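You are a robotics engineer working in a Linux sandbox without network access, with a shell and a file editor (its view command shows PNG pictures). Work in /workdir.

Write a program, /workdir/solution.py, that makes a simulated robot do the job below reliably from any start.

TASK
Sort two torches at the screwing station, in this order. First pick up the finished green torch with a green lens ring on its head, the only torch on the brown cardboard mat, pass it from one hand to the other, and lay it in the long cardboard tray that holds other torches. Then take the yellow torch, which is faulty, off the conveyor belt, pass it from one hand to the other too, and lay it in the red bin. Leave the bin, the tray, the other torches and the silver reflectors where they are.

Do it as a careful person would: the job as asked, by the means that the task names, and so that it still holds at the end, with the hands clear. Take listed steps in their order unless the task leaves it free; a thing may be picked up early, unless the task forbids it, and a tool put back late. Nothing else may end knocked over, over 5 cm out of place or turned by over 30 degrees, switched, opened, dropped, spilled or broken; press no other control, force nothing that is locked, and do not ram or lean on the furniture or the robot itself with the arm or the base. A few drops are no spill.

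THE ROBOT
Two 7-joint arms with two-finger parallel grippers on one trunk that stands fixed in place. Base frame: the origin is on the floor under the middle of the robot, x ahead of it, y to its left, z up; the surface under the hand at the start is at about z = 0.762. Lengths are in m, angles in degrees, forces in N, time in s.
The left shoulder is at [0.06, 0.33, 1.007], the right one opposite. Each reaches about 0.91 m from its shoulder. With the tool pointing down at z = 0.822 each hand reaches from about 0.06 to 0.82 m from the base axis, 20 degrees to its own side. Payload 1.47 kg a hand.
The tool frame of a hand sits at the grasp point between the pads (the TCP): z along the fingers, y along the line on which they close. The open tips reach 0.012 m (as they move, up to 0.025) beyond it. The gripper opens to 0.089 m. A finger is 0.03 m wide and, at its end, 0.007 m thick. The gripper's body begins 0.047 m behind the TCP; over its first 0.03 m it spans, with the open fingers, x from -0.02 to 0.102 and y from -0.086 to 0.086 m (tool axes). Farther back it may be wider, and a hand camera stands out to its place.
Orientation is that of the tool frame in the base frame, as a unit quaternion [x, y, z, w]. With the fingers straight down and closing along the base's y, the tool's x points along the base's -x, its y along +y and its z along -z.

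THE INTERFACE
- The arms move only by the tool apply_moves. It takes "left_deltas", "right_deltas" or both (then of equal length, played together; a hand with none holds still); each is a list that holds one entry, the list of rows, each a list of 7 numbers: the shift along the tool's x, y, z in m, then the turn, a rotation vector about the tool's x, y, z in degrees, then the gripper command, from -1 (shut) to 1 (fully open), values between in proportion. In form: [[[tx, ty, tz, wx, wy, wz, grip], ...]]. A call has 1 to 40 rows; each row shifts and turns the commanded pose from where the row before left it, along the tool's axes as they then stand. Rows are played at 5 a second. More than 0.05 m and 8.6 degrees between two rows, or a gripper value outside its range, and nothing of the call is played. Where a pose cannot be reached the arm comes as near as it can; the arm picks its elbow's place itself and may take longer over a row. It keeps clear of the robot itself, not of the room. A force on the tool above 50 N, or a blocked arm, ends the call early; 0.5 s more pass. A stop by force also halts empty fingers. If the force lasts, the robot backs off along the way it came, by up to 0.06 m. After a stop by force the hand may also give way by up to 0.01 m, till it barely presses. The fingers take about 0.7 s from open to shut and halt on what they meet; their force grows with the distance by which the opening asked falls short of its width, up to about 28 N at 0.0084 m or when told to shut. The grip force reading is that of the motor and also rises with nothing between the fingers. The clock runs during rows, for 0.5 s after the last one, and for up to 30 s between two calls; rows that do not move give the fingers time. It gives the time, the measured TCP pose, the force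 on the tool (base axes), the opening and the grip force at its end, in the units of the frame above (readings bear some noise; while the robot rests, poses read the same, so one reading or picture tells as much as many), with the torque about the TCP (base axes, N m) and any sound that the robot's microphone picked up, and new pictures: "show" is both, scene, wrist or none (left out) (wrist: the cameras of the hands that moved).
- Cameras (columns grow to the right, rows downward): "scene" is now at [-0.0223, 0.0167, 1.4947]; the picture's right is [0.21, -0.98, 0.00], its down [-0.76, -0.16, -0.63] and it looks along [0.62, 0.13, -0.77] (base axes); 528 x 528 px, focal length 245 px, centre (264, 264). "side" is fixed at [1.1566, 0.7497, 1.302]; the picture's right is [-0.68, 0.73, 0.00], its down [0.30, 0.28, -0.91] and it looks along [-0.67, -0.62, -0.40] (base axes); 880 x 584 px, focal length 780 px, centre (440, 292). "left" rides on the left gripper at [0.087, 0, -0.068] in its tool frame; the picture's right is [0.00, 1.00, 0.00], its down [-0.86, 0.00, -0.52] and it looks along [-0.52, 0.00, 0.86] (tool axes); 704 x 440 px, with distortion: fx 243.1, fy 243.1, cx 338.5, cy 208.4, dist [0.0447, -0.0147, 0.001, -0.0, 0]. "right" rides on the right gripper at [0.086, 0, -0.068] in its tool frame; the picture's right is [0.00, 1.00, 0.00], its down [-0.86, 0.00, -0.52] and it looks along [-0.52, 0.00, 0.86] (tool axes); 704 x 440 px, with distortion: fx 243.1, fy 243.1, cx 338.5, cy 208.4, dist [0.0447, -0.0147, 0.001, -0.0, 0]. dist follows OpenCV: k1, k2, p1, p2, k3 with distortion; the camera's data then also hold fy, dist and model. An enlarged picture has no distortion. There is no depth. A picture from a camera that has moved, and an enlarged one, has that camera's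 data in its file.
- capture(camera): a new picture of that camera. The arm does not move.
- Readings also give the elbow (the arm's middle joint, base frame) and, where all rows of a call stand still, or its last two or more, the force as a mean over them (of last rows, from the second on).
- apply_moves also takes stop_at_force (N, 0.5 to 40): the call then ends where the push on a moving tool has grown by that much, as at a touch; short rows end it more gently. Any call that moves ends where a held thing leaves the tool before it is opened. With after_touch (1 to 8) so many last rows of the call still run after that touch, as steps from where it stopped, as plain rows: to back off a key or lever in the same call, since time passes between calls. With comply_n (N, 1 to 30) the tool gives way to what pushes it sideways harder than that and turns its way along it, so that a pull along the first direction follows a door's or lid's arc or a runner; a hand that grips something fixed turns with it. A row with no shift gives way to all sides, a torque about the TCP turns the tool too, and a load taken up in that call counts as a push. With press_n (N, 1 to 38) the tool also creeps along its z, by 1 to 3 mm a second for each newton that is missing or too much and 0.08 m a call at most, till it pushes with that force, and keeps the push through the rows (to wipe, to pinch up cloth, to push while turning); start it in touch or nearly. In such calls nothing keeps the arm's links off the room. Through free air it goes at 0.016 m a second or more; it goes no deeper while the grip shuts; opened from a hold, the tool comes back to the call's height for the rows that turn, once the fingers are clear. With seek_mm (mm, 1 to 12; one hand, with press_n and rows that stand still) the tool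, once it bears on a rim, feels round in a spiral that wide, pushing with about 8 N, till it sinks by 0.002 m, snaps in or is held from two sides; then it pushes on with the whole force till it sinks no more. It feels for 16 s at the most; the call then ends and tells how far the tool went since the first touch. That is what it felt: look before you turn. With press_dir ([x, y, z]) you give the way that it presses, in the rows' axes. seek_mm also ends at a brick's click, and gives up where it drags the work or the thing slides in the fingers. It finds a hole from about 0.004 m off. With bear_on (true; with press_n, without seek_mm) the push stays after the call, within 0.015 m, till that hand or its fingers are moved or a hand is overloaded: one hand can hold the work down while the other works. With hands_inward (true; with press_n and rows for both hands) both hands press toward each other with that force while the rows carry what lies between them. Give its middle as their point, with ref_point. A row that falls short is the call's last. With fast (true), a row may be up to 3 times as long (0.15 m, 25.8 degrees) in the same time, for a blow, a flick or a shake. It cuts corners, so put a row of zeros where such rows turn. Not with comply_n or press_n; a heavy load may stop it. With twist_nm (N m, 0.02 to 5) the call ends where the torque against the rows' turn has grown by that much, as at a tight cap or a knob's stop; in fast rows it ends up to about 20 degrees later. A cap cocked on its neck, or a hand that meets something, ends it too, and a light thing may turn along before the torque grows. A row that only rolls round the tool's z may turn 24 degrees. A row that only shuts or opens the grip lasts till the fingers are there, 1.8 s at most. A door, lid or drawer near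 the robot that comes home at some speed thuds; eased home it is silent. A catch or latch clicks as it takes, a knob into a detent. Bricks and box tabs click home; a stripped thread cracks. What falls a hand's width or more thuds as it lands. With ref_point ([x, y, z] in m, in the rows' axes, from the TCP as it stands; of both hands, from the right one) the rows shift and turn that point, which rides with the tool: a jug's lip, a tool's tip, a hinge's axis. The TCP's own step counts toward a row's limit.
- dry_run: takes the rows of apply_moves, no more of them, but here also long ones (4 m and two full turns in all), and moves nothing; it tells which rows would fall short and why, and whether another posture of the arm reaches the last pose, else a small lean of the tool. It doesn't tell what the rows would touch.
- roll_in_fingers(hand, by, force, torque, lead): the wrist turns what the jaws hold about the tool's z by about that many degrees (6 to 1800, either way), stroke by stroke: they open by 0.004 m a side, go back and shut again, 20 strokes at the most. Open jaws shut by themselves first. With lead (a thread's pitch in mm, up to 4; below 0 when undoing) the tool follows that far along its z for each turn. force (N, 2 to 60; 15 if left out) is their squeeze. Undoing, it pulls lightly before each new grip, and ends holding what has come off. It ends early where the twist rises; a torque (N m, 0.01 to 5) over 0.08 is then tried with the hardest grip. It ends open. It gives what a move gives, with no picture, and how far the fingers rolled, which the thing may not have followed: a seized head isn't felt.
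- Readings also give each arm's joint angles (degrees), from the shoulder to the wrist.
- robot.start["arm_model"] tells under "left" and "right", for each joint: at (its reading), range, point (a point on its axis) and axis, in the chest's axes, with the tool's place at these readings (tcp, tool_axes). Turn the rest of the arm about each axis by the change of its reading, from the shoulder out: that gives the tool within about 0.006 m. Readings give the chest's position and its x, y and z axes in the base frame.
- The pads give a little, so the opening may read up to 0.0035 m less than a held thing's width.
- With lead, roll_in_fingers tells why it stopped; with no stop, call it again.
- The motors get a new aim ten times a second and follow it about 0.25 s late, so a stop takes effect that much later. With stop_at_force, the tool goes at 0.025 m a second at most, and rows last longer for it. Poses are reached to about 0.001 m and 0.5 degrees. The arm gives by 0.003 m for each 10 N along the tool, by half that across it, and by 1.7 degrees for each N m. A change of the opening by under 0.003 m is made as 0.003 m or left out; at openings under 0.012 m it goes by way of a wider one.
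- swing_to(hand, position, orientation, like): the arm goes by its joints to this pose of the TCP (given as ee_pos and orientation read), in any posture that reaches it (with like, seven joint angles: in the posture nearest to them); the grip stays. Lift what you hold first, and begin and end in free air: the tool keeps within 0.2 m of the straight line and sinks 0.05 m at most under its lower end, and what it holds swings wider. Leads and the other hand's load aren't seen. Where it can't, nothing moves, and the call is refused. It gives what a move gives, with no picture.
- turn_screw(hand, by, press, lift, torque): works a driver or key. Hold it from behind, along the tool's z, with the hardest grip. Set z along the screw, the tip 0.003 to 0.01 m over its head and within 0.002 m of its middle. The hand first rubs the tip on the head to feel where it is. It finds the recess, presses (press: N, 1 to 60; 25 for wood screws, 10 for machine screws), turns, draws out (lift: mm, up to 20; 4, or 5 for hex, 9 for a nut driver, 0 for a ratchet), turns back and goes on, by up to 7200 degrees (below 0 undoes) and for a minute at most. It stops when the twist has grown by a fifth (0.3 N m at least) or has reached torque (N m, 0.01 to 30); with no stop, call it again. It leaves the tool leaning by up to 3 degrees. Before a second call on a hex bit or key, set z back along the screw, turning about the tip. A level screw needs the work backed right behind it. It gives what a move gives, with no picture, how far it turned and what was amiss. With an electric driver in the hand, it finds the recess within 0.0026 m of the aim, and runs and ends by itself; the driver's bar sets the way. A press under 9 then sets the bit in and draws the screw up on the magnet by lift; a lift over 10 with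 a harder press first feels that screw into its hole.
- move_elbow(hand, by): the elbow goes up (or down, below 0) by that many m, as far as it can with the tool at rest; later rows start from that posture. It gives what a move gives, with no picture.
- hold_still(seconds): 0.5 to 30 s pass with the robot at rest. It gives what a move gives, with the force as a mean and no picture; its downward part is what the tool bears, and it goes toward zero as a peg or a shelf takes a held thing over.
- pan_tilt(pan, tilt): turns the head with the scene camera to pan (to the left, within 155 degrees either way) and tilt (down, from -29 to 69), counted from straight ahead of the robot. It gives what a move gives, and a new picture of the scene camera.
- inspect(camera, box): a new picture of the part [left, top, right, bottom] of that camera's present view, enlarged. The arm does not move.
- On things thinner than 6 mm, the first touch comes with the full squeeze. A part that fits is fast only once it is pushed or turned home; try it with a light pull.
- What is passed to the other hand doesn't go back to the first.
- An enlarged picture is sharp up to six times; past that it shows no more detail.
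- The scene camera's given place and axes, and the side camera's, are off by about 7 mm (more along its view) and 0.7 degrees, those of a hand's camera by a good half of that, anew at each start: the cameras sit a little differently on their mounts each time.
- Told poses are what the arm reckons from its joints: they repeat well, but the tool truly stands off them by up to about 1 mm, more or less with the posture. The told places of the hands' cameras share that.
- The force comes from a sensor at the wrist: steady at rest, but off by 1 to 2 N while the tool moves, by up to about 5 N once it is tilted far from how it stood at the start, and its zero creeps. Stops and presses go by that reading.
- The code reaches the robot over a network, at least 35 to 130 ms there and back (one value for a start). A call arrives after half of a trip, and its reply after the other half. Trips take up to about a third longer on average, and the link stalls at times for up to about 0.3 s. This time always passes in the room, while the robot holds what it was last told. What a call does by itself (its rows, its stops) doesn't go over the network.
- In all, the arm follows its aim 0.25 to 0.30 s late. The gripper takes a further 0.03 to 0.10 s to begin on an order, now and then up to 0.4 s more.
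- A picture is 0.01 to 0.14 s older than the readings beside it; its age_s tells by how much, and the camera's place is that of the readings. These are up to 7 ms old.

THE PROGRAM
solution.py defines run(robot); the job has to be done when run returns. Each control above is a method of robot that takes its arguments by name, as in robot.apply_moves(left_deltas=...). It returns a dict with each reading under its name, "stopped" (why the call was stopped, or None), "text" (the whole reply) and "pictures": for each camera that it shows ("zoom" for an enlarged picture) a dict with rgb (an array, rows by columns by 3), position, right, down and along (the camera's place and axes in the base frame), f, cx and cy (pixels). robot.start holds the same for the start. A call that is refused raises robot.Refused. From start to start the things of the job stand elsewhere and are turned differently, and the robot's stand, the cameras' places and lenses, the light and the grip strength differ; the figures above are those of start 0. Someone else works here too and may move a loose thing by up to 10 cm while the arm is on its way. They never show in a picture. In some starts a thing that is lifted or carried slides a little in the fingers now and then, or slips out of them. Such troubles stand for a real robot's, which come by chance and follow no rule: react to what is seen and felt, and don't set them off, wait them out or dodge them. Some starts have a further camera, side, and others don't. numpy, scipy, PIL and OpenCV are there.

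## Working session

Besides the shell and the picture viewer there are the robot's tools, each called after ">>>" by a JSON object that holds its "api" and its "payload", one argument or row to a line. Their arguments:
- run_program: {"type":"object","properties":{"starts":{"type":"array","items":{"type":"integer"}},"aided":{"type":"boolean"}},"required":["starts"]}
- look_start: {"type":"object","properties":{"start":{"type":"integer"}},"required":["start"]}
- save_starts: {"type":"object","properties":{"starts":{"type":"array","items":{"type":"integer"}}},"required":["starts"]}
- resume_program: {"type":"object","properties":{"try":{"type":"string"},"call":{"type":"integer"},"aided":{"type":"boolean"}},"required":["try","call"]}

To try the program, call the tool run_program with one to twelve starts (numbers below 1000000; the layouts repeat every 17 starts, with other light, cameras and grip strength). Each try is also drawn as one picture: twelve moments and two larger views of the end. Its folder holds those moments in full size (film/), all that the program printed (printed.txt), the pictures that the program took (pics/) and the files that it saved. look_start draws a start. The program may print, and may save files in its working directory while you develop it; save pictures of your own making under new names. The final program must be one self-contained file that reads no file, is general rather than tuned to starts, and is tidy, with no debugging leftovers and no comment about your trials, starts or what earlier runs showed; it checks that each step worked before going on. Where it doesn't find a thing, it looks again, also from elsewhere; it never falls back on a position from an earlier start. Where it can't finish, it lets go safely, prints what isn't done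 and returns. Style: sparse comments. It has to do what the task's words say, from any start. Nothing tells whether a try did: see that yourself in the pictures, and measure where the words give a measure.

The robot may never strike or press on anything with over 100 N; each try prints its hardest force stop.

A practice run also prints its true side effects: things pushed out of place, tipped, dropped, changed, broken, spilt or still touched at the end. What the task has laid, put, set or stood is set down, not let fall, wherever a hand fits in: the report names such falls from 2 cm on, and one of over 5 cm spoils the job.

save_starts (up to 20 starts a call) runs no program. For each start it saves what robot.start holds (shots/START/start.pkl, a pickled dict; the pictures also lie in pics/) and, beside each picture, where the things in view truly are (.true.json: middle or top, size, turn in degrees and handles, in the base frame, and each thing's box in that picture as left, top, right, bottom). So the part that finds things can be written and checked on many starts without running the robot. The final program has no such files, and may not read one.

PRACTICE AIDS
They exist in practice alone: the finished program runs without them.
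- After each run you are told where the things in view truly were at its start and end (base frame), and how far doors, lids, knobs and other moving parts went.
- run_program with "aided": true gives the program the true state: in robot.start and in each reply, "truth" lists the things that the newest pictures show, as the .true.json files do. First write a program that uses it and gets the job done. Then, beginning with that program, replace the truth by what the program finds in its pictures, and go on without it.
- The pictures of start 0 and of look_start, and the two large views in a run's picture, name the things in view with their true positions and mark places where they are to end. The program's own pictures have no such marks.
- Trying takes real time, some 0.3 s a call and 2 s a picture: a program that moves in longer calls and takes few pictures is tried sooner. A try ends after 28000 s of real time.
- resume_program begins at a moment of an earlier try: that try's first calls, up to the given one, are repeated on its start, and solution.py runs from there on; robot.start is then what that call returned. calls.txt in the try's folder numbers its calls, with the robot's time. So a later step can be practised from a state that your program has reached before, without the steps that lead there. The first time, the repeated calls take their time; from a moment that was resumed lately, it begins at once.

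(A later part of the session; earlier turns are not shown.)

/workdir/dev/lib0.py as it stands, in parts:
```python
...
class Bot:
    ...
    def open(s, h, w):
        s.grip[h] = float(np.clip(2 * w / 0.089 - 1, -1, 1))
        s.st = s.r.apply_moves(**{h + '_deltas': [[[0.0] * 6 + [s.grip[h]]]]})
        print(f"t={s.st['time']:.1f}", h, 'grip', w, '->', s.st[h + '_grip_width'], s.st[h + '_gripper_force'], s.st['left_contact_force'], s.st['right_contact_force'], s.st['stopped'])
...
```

>>> {"api": "run_program", "payload": {
  "starts": [927036,261776,378754,330135,618218,726594,478718,628217]
}}

```text
start 927036: the program ran to its end; ended at 107 s after 78 calls; force stops 0; side effects: none; picture: runs/023_start927036/film.png
truly, at the start (base frame, m): green-ringed torch middle [0.474, -0.035, 0.785], turned -90.0 degrees; cardboard tray top [0.448, 0.249, 0.766], turned -89.0 degrees; unscrewed torch middle [0.827, 0.056, 0.781], turned -83.0 degrees; red reject bin top [0.417, -0.164, 0.765], turned -84.0 degrees; cardboard tray middle [0.448, 0.249, 0.795], turned -89.0 degrees; screwed torch middle [0.436, 0.302, 0.787], turned 92.0 degrees; reflector middle [0.538, 0.3, 0.796], turned 17.0 degrees; reject bin middle [0.417, -0.164, 0.792], turned -84.0 degrees; reflector middle [0.538, 0.339, 0.8], turned -32.0 degrees; screwed torch middle [0.459, 0.366, 0.787], turned 92.0 degrees; fitted reflector middle [0.541, -0.035, 0.788], turned -90.0 degrees; lens ring middle [0.554, -0.035, 0.793], turned -90.0 degrees; reflector middle [0.61, 0.254, 0.773], turned 50.0 degrees; screwed torch middle [0.442, 0.416, 0.787], turned -89.0 degrees; reflector middle [0.538, 0.421, 0.823], turned -15.0 degrees; screwdriver bit middle [0.393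, -0.315, 0.781], turned to -0.0 degrees (shut 0.0, open 360.0)
truly, at the end (base frame, m): green-ringed torch middle [0.45, 0.16, 0.789], turned 91.0 degrees; cardboard tray top [0.448, 0.249, 0.766], turned -89.0 degrees; unscrewed torch middle [0.417, -0.164, 0.789], turned 96.0 degrees; red reject bin top [0.417, -0.164, 0.765], turned -84.0 degrees; torch switch middle [0.439, -0.162, 0.809], slid to -0.0 (shut 0.0, open 0.005); green-ringed torch switch middle [0.471, 0.161, 0.81], slid to -0.0 (shut 0.0, open 0.005); green-ringed torch plug slider middle [0.387, 0.159, 0.795], slid to 0.0 (shut 0.0, open 0.016); torch plug slider middle [0.354, -0.17, 0.795], slid to 0.0 (shut 0.0, open 0.016); cardboard tray middle [0.448, 0.249, 0.795], turned -89.0 degrees; screwed torch middle [0.436, 0.302, 0.787], turned 92.0 degrees; reject bin middle [0.417, -0.164, 0.792], turned -84.0 degrees; fitted reflector middle [0.516, 0.163, 0.792], turned 86.0 degrees; lens ring middle [0.53, 0.162, 0.796], turned 91.0 degrees; screwdriver bit middle [0.393, -0.315, 0.781], turned to -0.0 degrees (shut 0.0, open 360.0); reflector middle [0.538, 0.3, 0.797], turned 17.0 degrees; reflector middle [0.538, 0.339, 0.8], turned -32.0 degrees
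truly, parts that move: screwdriver bit turns from 0 (shut) to 360 (open) degrees: -0 at the start, -0 to -0 on the way, -0 at the end; feeder power switch turns from -12 (shut) to 12 (open) degrees: 12 at the start, 12 to 12 on the way, 12 at the end; screwdriver lever turns from 0 (shut) to 4 (open) degrees: -0 at the start, -0 to -0 on the way, -0 at the end; green-ringed torch plug slider slides from 0 (shut) to 16 (open) mm: 0 at the start, 0 to 0 on the way, 0 at the end; green-ringed torch switch slides from 0 (shut) to 5 (open) mm: -0 at the start, -0 to -0 on the way, -0 at the end; torch plug slider slides from 0 (shut) to 16 (open) mm: 0 at the start, 0 to 0 on the way, 0 at the end; torch switch slides from 0 (shut) to 5 (open) mm: 0 at the start, 0 to 0 on the way, -0 at the end

start 261776: the program ran to its end; ended at 99 s after 78 calls; force stops 0; side effects: none; picture: runs/023_start261776/film.png
truly, at the start (base frame, m): green-ringed torch middle [0.424, -0.035, 0.785], turned -90.0 degrees; cardboard tray top [0.398, 0.249, 0.766], turned -89.0 degrees; unscrewed torch middle [0.777, 0.056, 0.781], turned -83.0 degrees; red reject bin top [0.449, -0.163, 0.765], turned 99.0 degrees; reject bin middle [0.449, -0.163, 0.792], turned 99.0 degrees; reflector middle [0.488, 0.3, 0.796], turned 17.0 degrees; fitted reflector middle [0.491, -0.035, 0.788], turned -90.0 degrees; lens ring middle [0.504, -0.035, 0.793], turned -90.0 degrees; cardboard tray middle [0.398, 0.249, 0.795], turned -89.0 degrees; reflector middle [0.488, 0.339, 0.8], turned -32.0 degrees; screwed torch middle [0.386, 0.302, 0.787], turned 92.0 degrees; reflector middle [0.488, 0.421, 0.823], turned -15.0 degrees; screwed torch middle [0.409, 0.366, 0.787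], turned 92.0 degrees; reflector middle [0.56, 0.254, 0.773], turned 50.0 degrees; screwdriver bit middle [0.343, -0.315, 0.781], turned to -0.0 degrees (shut 0.0, open 360.0); screwed torch middle [0.392, 0.416, 0.787], turned -89.0 degrees
truly, at the end (base frame, m): green-ringed torch middle [0.4, 0.16, 0.789], turned 91.0 degrees; cardboard tray top [0.398, 0.249, 0.766], turned -89.0 degrees; unscrewed torch middle [0.451, -0.163, 0.789], turned 99.0 degrees; red reject bin top [0.449, -0.163, 0.765], turned 99.0 degrees; green-ringed torch switch middle [0.421, 0.161, 0.81], slid to -0.0 (shut 0.0, open 0.005); torch switch middle [0.472, -0.159, 0.809], slid to -0.0 (shut 0.0, open 0.005); torch plug slider middle [0.388, -0.173, 0.795], slid to 0.0 (shut 0.0, open 0.016); lens ring middle [0.48, 0.162, 0.796], turned 91.0 degrees; fitted reflector middle [0.466, 0.163, 0.792], turned 87.0 degrees; reflector middle [0.488, 0.3, 0.797], turned 17.0 degrees; cardboard tray middle [0.398, 0.249, 0.795], turned -89.0 degrees; green-ringed torch plug slider middle [0.337, 0.159, 0.795], slid to 0.0 (shut 0.0, open 0.016); screwed torch middle [0.386, 0.302, 0.787], turned 92.0 degrees; reject bin middle [0.449, -0.163, 0.792], turned 99.0 degrees; feeder power switch middle [0.571, -0.407, 0.904], turned to 12.0 degrees (shut -12.0, open 12.0); screw middle [0.512, -0.388, 0.84], turned 61.0 degrees
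truly, parts that move: screwdriver bit turns from 0 (shut) to 360 (open) degrees: -0 at the start, -0 to -0 on the way, -0 at the end; feeder power switch turns from -12 (shut) to 12 (open) degrees: 12 at the start, 12 to 12 on the way, 12 at the end; green-ringed torch plug slider slides from 0 (shut) to 16 (open) mm: 0 at the start, 0 to 0 on the way, 0 at the end; green-ringed torch switch slides from 0 (shut) to 5 (open) mm: 0 at the start, 0 to 0 on the way, -0 at the end; screwdriver lever turns from 0 (shut) to 4 (open) degrees: -0 at the start, -0 to -0 on the way, -0 at the end; torch plug slider slides from 0 (shut) to 16 (open) mm: 0 at the start, 0 to 0 on the way, 0 at the end; torch switch slides from 0 (shut) to 5 (open) mm: 0 at the start, 0 to 0 on the way, -0 at the end

start 378754: the program ran to its end; ended at 102 s after 78 calls; force stops 0; side effects: none; picture: runs/023_start378754/film.png
truly, at the start (base frame, m): green-ringed torch middle [0.424, -0.035, 0.785], turned -90.0 degrees; cardboard tray top [0.393, 0.277, 0.766], turned -89.0 degrees; unscrewed torch middle [0.777, 0.056, 0.781], turned -83.0 degrees; red reject bin top [0.415, -0.214, 0.765], turned -90.0 degrees; reject bin middle [0.415, -0.214, 0.792], turned -90.0 degrees; screw feeder middle [0.508, -0.358, 0.832], turned -94.0 degrees; feeder power switch middle [0.571, -0.407, 0.904], turned to 12.0 degrees (shut -12.0, open 12.0); screwdriver bit middle [0.343, -0.315, 0.781], turned to -0.0 degrees (shut 0.0, open 360.0); cardboard tray middle [0.393, 0.277, 0.795], turned -89.0 degrees; reflector middle [0.483, 0.325, 0.794], turned 22.0 degrees; screwed torch middle [0.382, 0.33, 0.787], turned 91.0 degrees; lens ring middle [0.504, -0.035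, 0.793], turned -90.0 degrees; reflector middle [0.482, 0.364, 0.798], turned -38.0 degrees; reflector middle [0.613, -0.208, 0.771], turned -68.0 degrees; reflector middle [0.56, 0.254, 0.773], turned 50.0 degrees; screwed torch middle [0.405, 0.394, 0.787], turned 92.0 degrees
truly, at the end (base frame, m): green-ringed torch middle [0.395, 0.188, 0.789], turned 91.0 degrees; cardboard tray top [0.393, 0.277, 0.766], turned -89.0 degrees; unscrewed torch middle [0.416, -0.213, 0.789], turned 90.0 degrees; red reject bin top [0.415, -0.214, 0.765], turned -90.0 degrees; torch switch middle [0.438, -0.213, 0.809], slid to -0.0 (shut 0.0, open 0.005); green-ringed torch switch middle [0.417, 0.188, 0.81], slid to -0.0 (shut 0.0, open 0.005); lens ring middle [0.476, 0.189, 0.796], turned 91.0 degrees; torch plug slider middle [0.354, -0.213, 0.795], slid to 0.0 (shut 0.0, open 0.016); reject bin middle [0.415, -0.214, 0.792], turned -90.0 degrees; green-ringed torch plug slider middle [0.332, 0.186, 0.795], slid to 0.0 (shut 0.0, open 0.016); feeder power switch middle [0.571, -0.407, 0.904], turned to 12.0 degrees (shut -12.0, open 12.0); cardboard tray middle [0.393, 0.277, 0.795], turned -89.0 degrees; reflector middle [0.483, 0.325, 0.794], turned 22.0 degrees; screw feeder middle [0.508, -0.358, 0.832], turned -94.0 degrees; screwed torch middle [0.382, 0.33, 0.787], turned 91.0 degrees; screw middle [0.534, -0.382, 0.84], turned 121.0 degrees
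truly, parts that move: feeder power switch turns from -12 (shut) to 12 (open) degrees: 12 at the start, 12 to 12 on the way, 12 at the end; screwdriver bit turns from 0 (shut) to 360 (open) degrees: -0 at the start, -0 to -0 on the way, -0 at the end; green-ringed torch plug slider slides from 0 (shut) to 16 (open) mm: 0 at the start, 0 to 0 on the way, 0 at the end; green-ringed torch switch slides from 0 (shut) to 5 (open) mm: -0 at the start, -0 to -0 on the way, -0 at the end; screwdriver lever turns from 0 (shut) to 4 (open) degrees: -0 at the start, -0 to -0 on the way, -0 at the end; torch plug slider slides from 0 (shut) to 16 (open) mm: -0 at the start, -0 to -0 on the way, 0 at the end; torch switch slides from 0 (shut) to 5 (open) mm: 0 at the start, 0 to 0 on the way, -0 at the end

start 330135: the program ran to its end; ended at 101 s after 78 calls; force stops 0; side effects: none; picture: runs/023_start330135/film.png
truly, at the start (base frame, m): green-ringed torch middle [0.424, -0.035, 0.785], turned -90.0 degrees; cardboard tray top [0.398, 0.249, 0.766], turned -89.0 degrees; unscrewed torch middle [0.777, 0.056, 0.781], turned -83.0 degrees; red reject bin top [0.414, -0.158, 0.765], turned 86.0 degrees; reject bin middle [0.414, -0.158, 0.792], turned 86.0 degrees; fitted reflector middle [0.491, -0.035, 0.788], turned -90.0 degrees; lens ring middle [0.504, -0.035, 0.793], turned -90.0 degrees; cardboard tray middle [0.398, 0.249, 0.795], turned -89.0 degrees; screwed torch middle [0.386, 0.302, 0.787], turned 92.0 degrees; screwdriver bit middle [0.343, -0.315, 0.781], turned to -0.0 degrees (shut 0.0, open 360.0); reflector middle [0.488, 0.3, 0.796], turned 17.0 degrees; screw feeder middle [0.508, -0.358, 0.832], turned -94.0 degrees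; reflector middle [0.488, 0.339, 0.8], turned -32.0 degrees; feeder power switch middle [0.571, -0.407, 0.904], turned to 12.0 degrees (shut -12.0, open 12.0); screwed torch middle [0.409, 0.366, 0.787], turned 92.0 degrees; reflector middle [0.56, 0.254, 0.773], turned 50.0 degrees
truly, at the end (base frame, m): green-ringed torch middle [0.401, 0.16, 0.789], turned 92.0 degrees; cardboard tray top [0.398, 0.249, 0.766], turned -89.0 degrees; unscrewed torch middle [0.415, -0.157, 0.789], turned 86.0 degrees; red reject bin top [0.414, -0.158, 0.765], turned 86.0 degrees; green-ringed torch switch middle [0.423, 0.16, 0.81], slid to -0.0 (shut 0.0, open 0.005); torch switch middle [0.437, -0.159, 0.809], slid to -0.0 (shut 0.0, open 0.005); lens ring middle [0.481, 0.162, 0.796], turned 92.0 degrees; fitted reflector middle [0.468, 0.163, 0.792], turned 87.0 degrees; reflector middle [0.488, 0.3, 0.797], turned 17.0 degrees; torch plug slider middle [0.353, -0.152, 0.795], slid to 0.0 (shut 0.0, open 0.016); cardboard tray middle [0.398, 0.249, 0.795], turned -89.0 degrees; green-ringed torch plug slider middle [0.338, 0.158, 0.795], slid to 0.0 (shut 0.0, open 0.016); screwed torch middle [0.386, 0.302, 0.787], turned 92.0 degrees; feeder power switch middle [0.571, -0.407, 0.904], turned to 12.0 degrees (shut -12.0, open 12.0); reject bin middle [0.414, -0.158, 0.792], turned 86.0 degrees; reflector middle [0.488, 0.339, 0.8], turned -32.0 degrees
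truly, parts that move: screwdriver bit turns from 0 (shut) to 360 (open) degrees: -0 at the start, -0 to -0 on the way, -0 at the end; feeder power switch turns from -12 (shut) to 12 (open) degrees: 12 at the start, 12 to 12 on the way, 12 at the end; green-ringed torch plug slider slides from 0 (shut) to 16 (open) mm: 0 at the start, 0 to 0 on the way, 0 at the end; green-ringed torch switch slides from 0 (shut) to 5 (open) mm: -0 at the start, -0 to -0 on the way, -0 at the end; screwdriver lever turns from 0 (shut) to 4 (open) degrees: -0 at the start, -0 to -0 on the way, -0 at the end; torch plug slider slides from 0 (shut) to 16 (open) mm: 0 at the start, 0 to 0 on the way, 0 at the end; torch switch slides from 0 (shut) to 5 (open) mm: 0 at the start, 0 to 0 on the way, -0 at the end

start 618218: the program ran to its end; ended at 104 s after 78 calls; force stops 0; side effects: none; picture: runs/023_start618218/film.png
truly, at the start (base frame, m): green-ringed torch middle [0.374, -0.035, 0.785], turned -90.0 degrees; cardboard tray top [0.348, 0.249, 0.766], turned -89.0 degrees; unscrewed torch middle [0.727, 0.056, 0.781], turned -83.0 degrees; red reject bin top [0.303, -0.188, 0.765], turned 78.0 degrees; feeder power switch middle [0.521, -0.407, 0.904], turned to 12.0 degrees (shut -12.0, open 12.0); screw feeder middle [0.458, -0.358, 0.832], turned -94.0 degrees; reflector middle [0.438, 0.3, 0.796], turned 17.0 degrees; cardboard tray middle [0.348, 0.249, 0.795], turned -89.0 degrees; reflector middle [0.51, 0.254, 0.773], turned 50.0 degrees; reject bin middle [0.303, -0.188, 0.792], turned 78.0 degrees; reflector middle [0.438, 0.339, 0.8], turned -32.0 degrees; screwed torch middle [0.336, 0.302, 0.787], turned 92.0 degrees; screwdriver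 bit middle [0.293, -0.315, 0.781], turned to -0.0 degrees (shut 0.0, open 360.0); lens ring middle [0.454, -0.035, 0.793], turned -90.0 degrees; fitted reflector middle [0.441, -0.035, 0.788], turned -90.0 degrees; reflector middle [0.563, -0.208, 0.771], turned -68.0 degrees
truly, at the end (base frame, m): green-ringed torch middle [0.351, 0.16, 0.789], turned 91.0 degrees; cardboard tray top [0.348, 0.249, 0.766], turned -89.0 degrees; unscrewed torch middle [0.304, -0.187, 0.789], turned 78.0 degrees; red reject bin top [0.303, -0.188, 0.765], turned 78.0 degrees; green-ringed torch switch middle [0.373, 0.161, 0.81], slid to -0.0 (shut 0.0, open 0.005); feeder power switch middle [0.521, -0.407, 0.904], turned to 12.0 degrees (shut -12.0, open 12.0); lens ring middle [0.432, 0.162, 0.796], turned 91.0 degrees; torch switch middle [0.325, -0.192, 0.809], slid to -0.0 (shut 0.0, open 0.005); fitted reflector middle [0.418, 0.163, 0.792], turned 87.0 degrees; reflector middle [0.438, 0.3, 0.797], turned 17.0 degrees; screw feeder middle [0.458, -0.358, 0.832], turned -94.0 degrees; reflector middle [0.438, 0.339, 0.8], turned -32.0 degrees; cardboard tray middle [0.348, 0.249, 0.795], turned -89.0 degrees; screwed torch middle [0.336, 0.302, 0.787], turned 92.0 degrees; green-ringed torch plug slider middle [0.288, 0.159, 0.795], slid to 0.0 (shut 0.0, open 0.016); reflector middle [0.51, 0.254, 0.773], turned 50.0 degrees
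truly, parts that move: feeder power switch turns from -12 (shut) to 12 (open) degrees: 12 at the start, 12 to 12 on the way, 12 at the end; screwdriver bit turns from 0 (shut) to 360 (open) degrees: -0 at the start, -0 to -0 on the way, -0 at the end; green-ringed torch plug slider slides from 0 (shut) to 16 (open) mm: 0 at the start, 0 to 0 on the way, 0 at the end; green-ringed torch switch slides from 0 (shut) to 5 (open) mm: 0 at the start, 0 to 0 on the way, -0 at the end; screwdriver lever turns from 0 (shut) to 4 (open) degrees: -0 at the start, -0 to -0 on the way, -0 at the end; torch plug slider slides from 0 (shut) to 16 (open) mm: 0 at the start, 0 to 0 on the way, 0 at the end; torch switch slides from 0 (shut) to 5 (open) mm: 0 at the start, 0 to 0 on the way, -0 at the end

start 726594: the program ran to its end; ended at 109 s after 80 calls; force stops 0; side effects: none; picture: runs/023_start726594/film.png
truly, at the start (base frame, m): green-ringed torch middle [0.474, -0.085, 0.785], turned -90.0 degrees; cardboard tray top [0.448, 0.199, 0.766], turned -89.0 degrees; unscrewed torch middle [0.827, 0.006, 0.781], turned -83.0 degrees; red reject bin top [0.466, -0.232, 0.765], turned 106.0 degrees; reflector middle [0.538, 0.25, 0.796], turned 17.0 degrees; cardboard tray middle [0.448, 0.199, 0.795], turned -89.0 degrees; screwed torch middle [0.436, 0.252, 0.787], turned 92.0 degrees; reflector middle [0.538, 0.289, 0.8], turned -32.0 degrees; screwed torch middle [0.459, 0.316, 0.787], turned 92.0 degrees; reflector middle [0.538, 0.371, 0.823], turned -15.0 degrees; reflector middle [0.61, 0.204, 0.773], turned 50.0 degrees; reject bin middle [0.466, -0.232, 0.792], turned 106.0 degrees; screwed torch middle [0.441, 0.366, 0.787],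 turned -89.0 degrees; screwdriver bit middle [0.393, -0.365, 0.781], turned to -0.0 degrees (shut 0.0, open 360.0); feeder power switch middle [0.621, -0.457, 0.904], turned to 12.0 degrees (shut -12.0, open 12.0); screw feeder middle [0.558, -0.408, 0.832], turned -94.0 degrees
truly, at the end (base frame, m): green-ringed torch middle [0.452, 0.106, 0.789], turned 92.0 degrees; cardboard tray top [0.448, 0.199, 0.766], turned -89.0 degrees; unscrewed torch middle [0.467, -0.232, 0.789], turned 106.0 degrees; red reject bin top [0.466, -0.232, 0.765], turned 106.0 degrees; torch switch middle [0.488, -0.226, 0.809], slid to -0.0 (shut 0.0, open 0.005); torch plug slider middle [0.406, -0.249, 0.795], slid to 0.0 (shut 0.0, open 0.016); screwed torch middle [0.436, 0.252, 0.787], turned 92.0 degrees; green-ringed torch switch middle [0.474, 0.107, 0.81], slid to -0.0 (shut 0.0, open 0.005); reject bin middle [0.466, -0.232, 0.792], turned 106.0 degrees; cardboard tray middle [0.448, 0.199, 0.795], turned -89.0 degrees; reflector middle [0.538, 0.25, 0.797], turned 17.0 degrees; green-ringed torch plug slider middle [0.389, 0.104, 0.795], slid to 0.0 (shut 0.0, open 0.016); screwed torch middle [0.459, 0.316, 0.787], turned 92.0 degrees; reflector middle [0.538, 0.289, 0.8], turned -32.0 degrees; reflector middle [0.538, 0.371, 0.823], turned -15.0 degrees; fitted reflector middle [0.519, 0.109, 0.791], turned 86.0 degrees
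truly, parts that move: screwdriver bit turns from 0 (shut) to 360 (open) degrees: -0 at the start, -0 to -0 on the way, -0 at the end; feeder power switch turns from -12 (shut) to 12 (open) degrees: 12 at the start, 12 to 12 on the way, 12 at the end; green-ringed torch plug slider slides from 0 (shut) to 16 (open) mm: 0 at the start, 0 to 0 on the way, 0 at the end; green-ringed torch switch slides from 0 (shut) to 5 (open) mm: 0 at the start, 0 to 0 on the way, -0 at the end; screwdriver lever turns from 0 (shut) to 4 (open) degrees: -0 at the start, -0 to -0 on the way, -0 at the end; torch plug slider slides from 0 (shut) to 16 (open) mm: 0 at the start, 0 to 0 on the way, 0 at the end; torch switch slides from 0 (shut) to 5 (open) mm: 0 at the start, 0 to 0 on the way, -0 at the end

start 478718: the program ran to its end; ended at 108 s after 80 calls; force stops 0; side effects: none; picture: runs/023_start478718/film.png
truly, at the start (base frame, m): green-ringed torch middle [0.474, -0.085, 0.785], turned -90.0 degrees; cardboard tray top [0.448, 0.199, 0.766], turned -89.0 degrees; unscrewed torch middle [0.827, 0.006, 0.781], turned -83.0 degrees; red reject bin top [0.419, -0.243, 0.765], turned -98.0 degrees; reject bin middle [0.419, -0.243, 0.792], turned -98.0 degrees; fitted reflector middle [0.541, -0.085, 0.788], turned -90.0 degrees; lens ring middle [0.554, -0.085, 0.793], turned -90.0 degrees; cardboard tray middle [0.448, 0.199, 0.795], turned -89.0 degrees; screwed torch middle [0.436, 0.252, 0.787], turned 92.0 degrees; reflector middle [0.538, 0.25, 0.796], turned 17.0 degrees; screwdriver bit middle [0.393, -0.365, 0.781], turned to -0.0 degrees (shut 0.0, open 360.0); reflector middle [0.538, 0.289, 0.8], turned -32.0 degrees; screwed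 torch middle [0.459, 0.316, 0.787], turned 92.0 degrees; screw feeder middle [0.558, -0.408, 0.832], turned -94.0 degrees; reflector middle [0.61, 0.204, 0.773], turned 50.0 degrees; reflector middle [0.538, 0.371, 0.823], turned -15.0 degrees
truly, at the end (base frame, m): green-ringed torch middle [0.453, 0.107, 0.789], turned 91.0 degrees; cardboard tray top [0.448, 0.199, 0.766], turned -89.0 degrees; unscrewed torch middle [0.421, -0.242, 0.789], turned 81.0 degrees; red reject bin top [0.419, -0.243, 0.765], turned -98.0 degrees; torch switch middle [0.443, -0.245, 0.809], slid to 0.0 (shut 0.0, open 0.005); torch plug slider middle [0.359, -0.232, 0.795], slid to 0.0 (shut 0.0, open 0.016); screwed torch middle [0.436, 0.252, 0.787], turned 92.0 degrees; green-ringed torch switch middle [0.475, 0.108, 0.81], slid to -0.0 (shut 0.0, open 0.005); reject bin middle [0.419, -0.243, 0.792], turned -98.0 degrees; cardboard tray middle [0.448, 0.199, 0.795], turned -89.0 degrees; reflector middle [0.538, 0.25, 0.797], turned 17.0 degrees; green-ringed torch plug slider middle [0.39, 0.106, 0.795], slid to 0.0 (shut 0.0, open 0.016); screwed torch middle [0.459, 0.316, 0.787], turned 92.0 degrees; reflector middle [0.538, 0.289, 0.8], turned -32.0 degrees; reflector middle [0.538, 0.371, 0.823], turned -15.0 degrees; fitted reflector middle [0.52, 0.11, 0.791], turned 86.0 degrees
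truly, parts that move: screwdriver bit turns from 0 (shut) to 360 (open) degrees: -0 at the start, -0 to -0 on the way, -0 at the end; green-ringed torch plug slider slides from 0 (shut) to 16 (open) mm: 0 at the start, 0 to 0 on the way, 0 at the end; green-ringed torch switch slides from 0 (shut) to 5 (open) mm: -0 at the start, -0 to -0 on the way, -0 at the end; feeder power switch turns from -12 (shut) to 12 (open) degrees: 12 at the start, 12 to 12 on the way, 12 at the end; screwdriver lever turns from 0 (shut) to 4 (open) degrees: -0 at the start, -0 to -0 on the way, -0 at the end; torch plug slider slides from 0 (shut) to 16 (open) mm: -0 at the start, -0 to -0 on the way, 0 at the end; torch switch slides from 0 (shut) to 5 (open) mm: 0 at the start, 0 to 0 on the way, 0 at the end

start 628217: the program ran to its end; ended at 107 s after 78 calls; force stops 0; side effects: none; picture: runs/023_start628217/film.png
truly, at the start (base frame, m): green-ringed torch middle [0.424, -0.035, 0.785], turned -90.0 degrees; cardboard tray top [0.355, 0.275, 0.766], turned 90.0 degrees; unscrewed torch middle [0.777, 0.056, 0.781], turned -83.0 degrees; red reject bin top [0.411, -0.171, 0.765], turned 104.0 degrees; reject bin middle [0.411, -0.171, 0.792], turned 104.0 degrees; fitted reflector middle [0.491, -0.035, 0.788], turned -90.0 degrees; lens ring middle [0.504, -0.035, 0.793], turned -90.0 degrees; screw feeder middle [0.508, -0.358, 0.832], turned -94.0 degrees; screwdriver bit middle [0.343, -0.315, 0.781], turned to -0.0 degrees (shut 0.0, open 360.0); reflector middle [0.613, -0.208, 0.771], turned -68.0 degrees; feeder power switch middle [0.571, -0.407, 0.904], turned to 12.0 degrees (shut -12.0, open 12.0); screwed torch middle [0.366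, 0.222, 0.788], turned -89.0 degrees; screwed torch middle [0.342, 0.159, 0.788], turned -89.0 degrees; cardboard tray middle [0.355, 0.275, 0.795], turned 90.0 degrees; reflector middle [0.262, 0.105, 0.824], turned 162.0 degrees; screwed torch middle [0.358, 0.108, 0.789], turned 90.0 degrees
truly, at the end (base frame, m): green-ringed torch middle [0.356, 0.363, 0.788], turned 91.0 degrees; cardboard tray top [0.355, 0.275, 0.766], turned 90.0 degrees; unscrewed torch middle [0.411, -0.17, 0.789], turned 104.0 degrees; red reject bin top [0.411, -0.171, 0.765], turned 104.0 degrees; torch switch middle [0.432, -0.164, 0.809], slid to -0.0 (shut 0.0, open 0.005); torch plug slider middle [0.35, -0.185, 0.795], slid to 0.0 (shut 0.0, open 0.016); screwed torch middle [0.366, 0.222, 0.788], turned -89.0 degrees; reject bin middle [0.411, -0.171, 0.792], turned 104.0 degrees; feeder power switch middle [0.571, -0.407, 0.904], turned to 12.0 degrees (shut -12.0, open 12.0); screw middle [0.519, -0.38, 0.84], turned -133.0 degrees; screwed torch middle [0.342, 0.159, 0.788], turned -89.0 degrees; screw feeder middle [0.508, -0.358, 0.832], turned -94.0 degrees; cardboard tray middle [0.355, 0.275, 0.795], turned 90.0 degrees; screw middle [0.527, -0.385, 0.84], turned -174.0 degrees; screw middle [0.522, -0.391, 0.84], turned -118.0 degrees; screwed torch middle [0.358, 0.108, 0.789], turned 90.0 degrees
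truly, parts that move: screwdriver bit turns from 0 (shut) to 360 (open) degrees: -0 at the start, -0 to -0 on the way, -0 at the end; feeder power switch turns from -12 (shut) to 12 (open) degrees: 12 at the start, 12 to 12 on the way, 12 at the end; green-ringed torch plug slider slides from 0 (shut) to 16 (open) mm: 0 at the start, 0 to 0 on the way, 0 at the end; green-ringed torch switch slides from 0 (shut) to 5 (open) mm: 0 at the start, 0 to 0 on the way, -0 at the end; screwdriver lever turns from 0 (shut) to 4 (open) degrees: -0 at the start, -0 to -0 on the way, -0 at the end; torch plug slider slides from 0 (shut) to 16 (open) mm: -0 at the start, -0 to -0 on the way, 0 at the end; torch switch slides from 0 (shut) to 5 (open) mm: 0 at the start, 0 to 0 on the way, -0 at the end
```

View /workdir/runs/022_start897974/film.png

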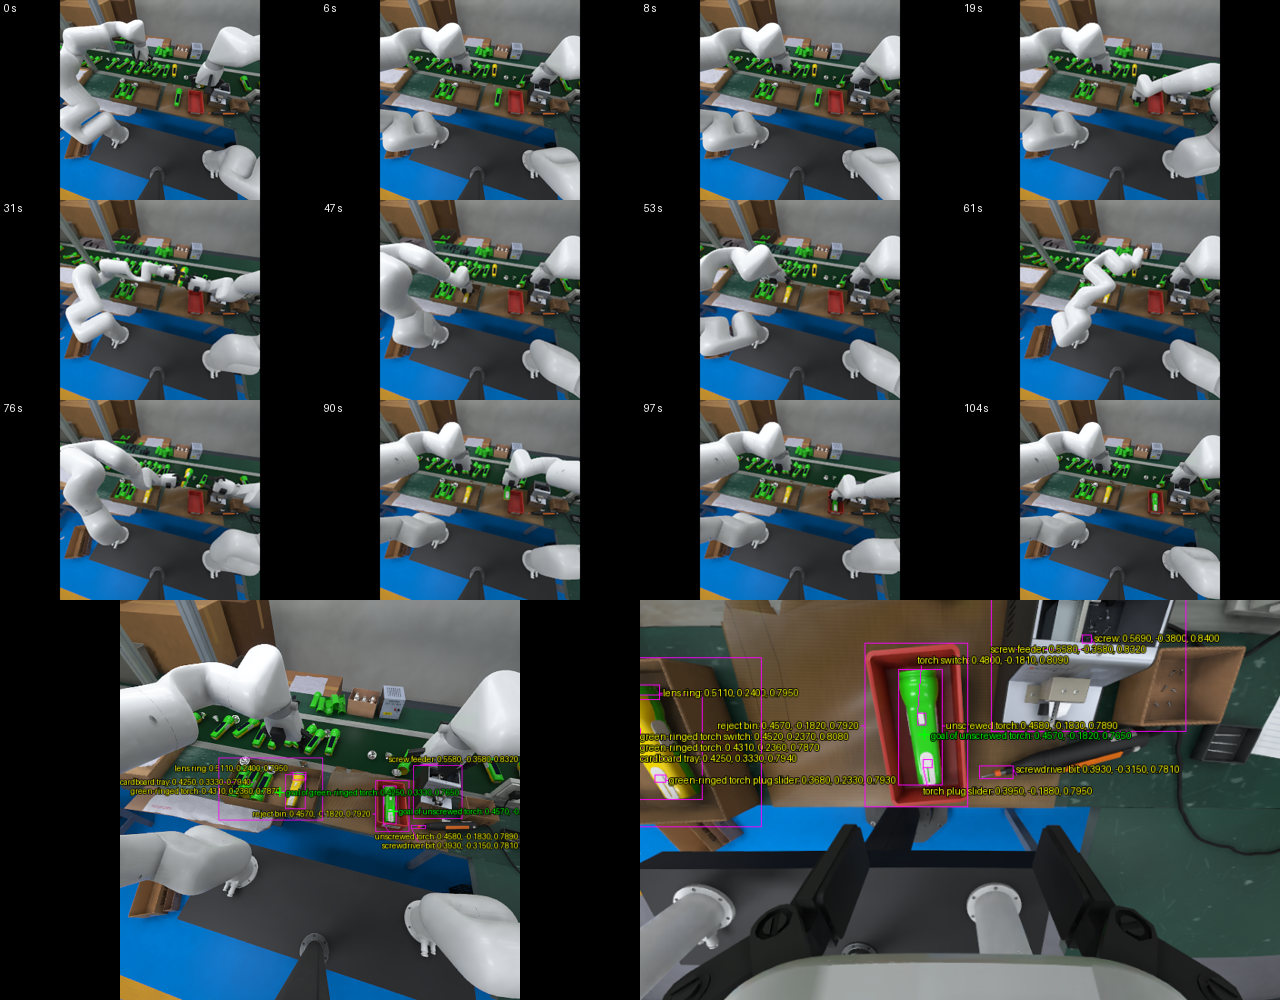

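```bash
cd /workdir && md5sum solution.py && wc -l solution.py && python3 -c "import ast;ast.parse(open('solution.py').read());print('parses')" && grep -nE "open\(|pickle|truth|imwrite|imread|np\.load|np\.save" solution.py; ls -t runs | head -20
```

```text
a3736066be478d4b1e41513fdaf19914  solution.py
1240 solution.py
parses
023_start726594
023_start628217
023_start330135
023_start261776
023_start478718
023_start618218
023_start927036
023_start378754
022_start794517
022_start973236
022_start488581
022_start930431
022_start897974
022_start236306
022_start481465
022_start603434
022_start722762
021_start4
021_start15
021_start10
```

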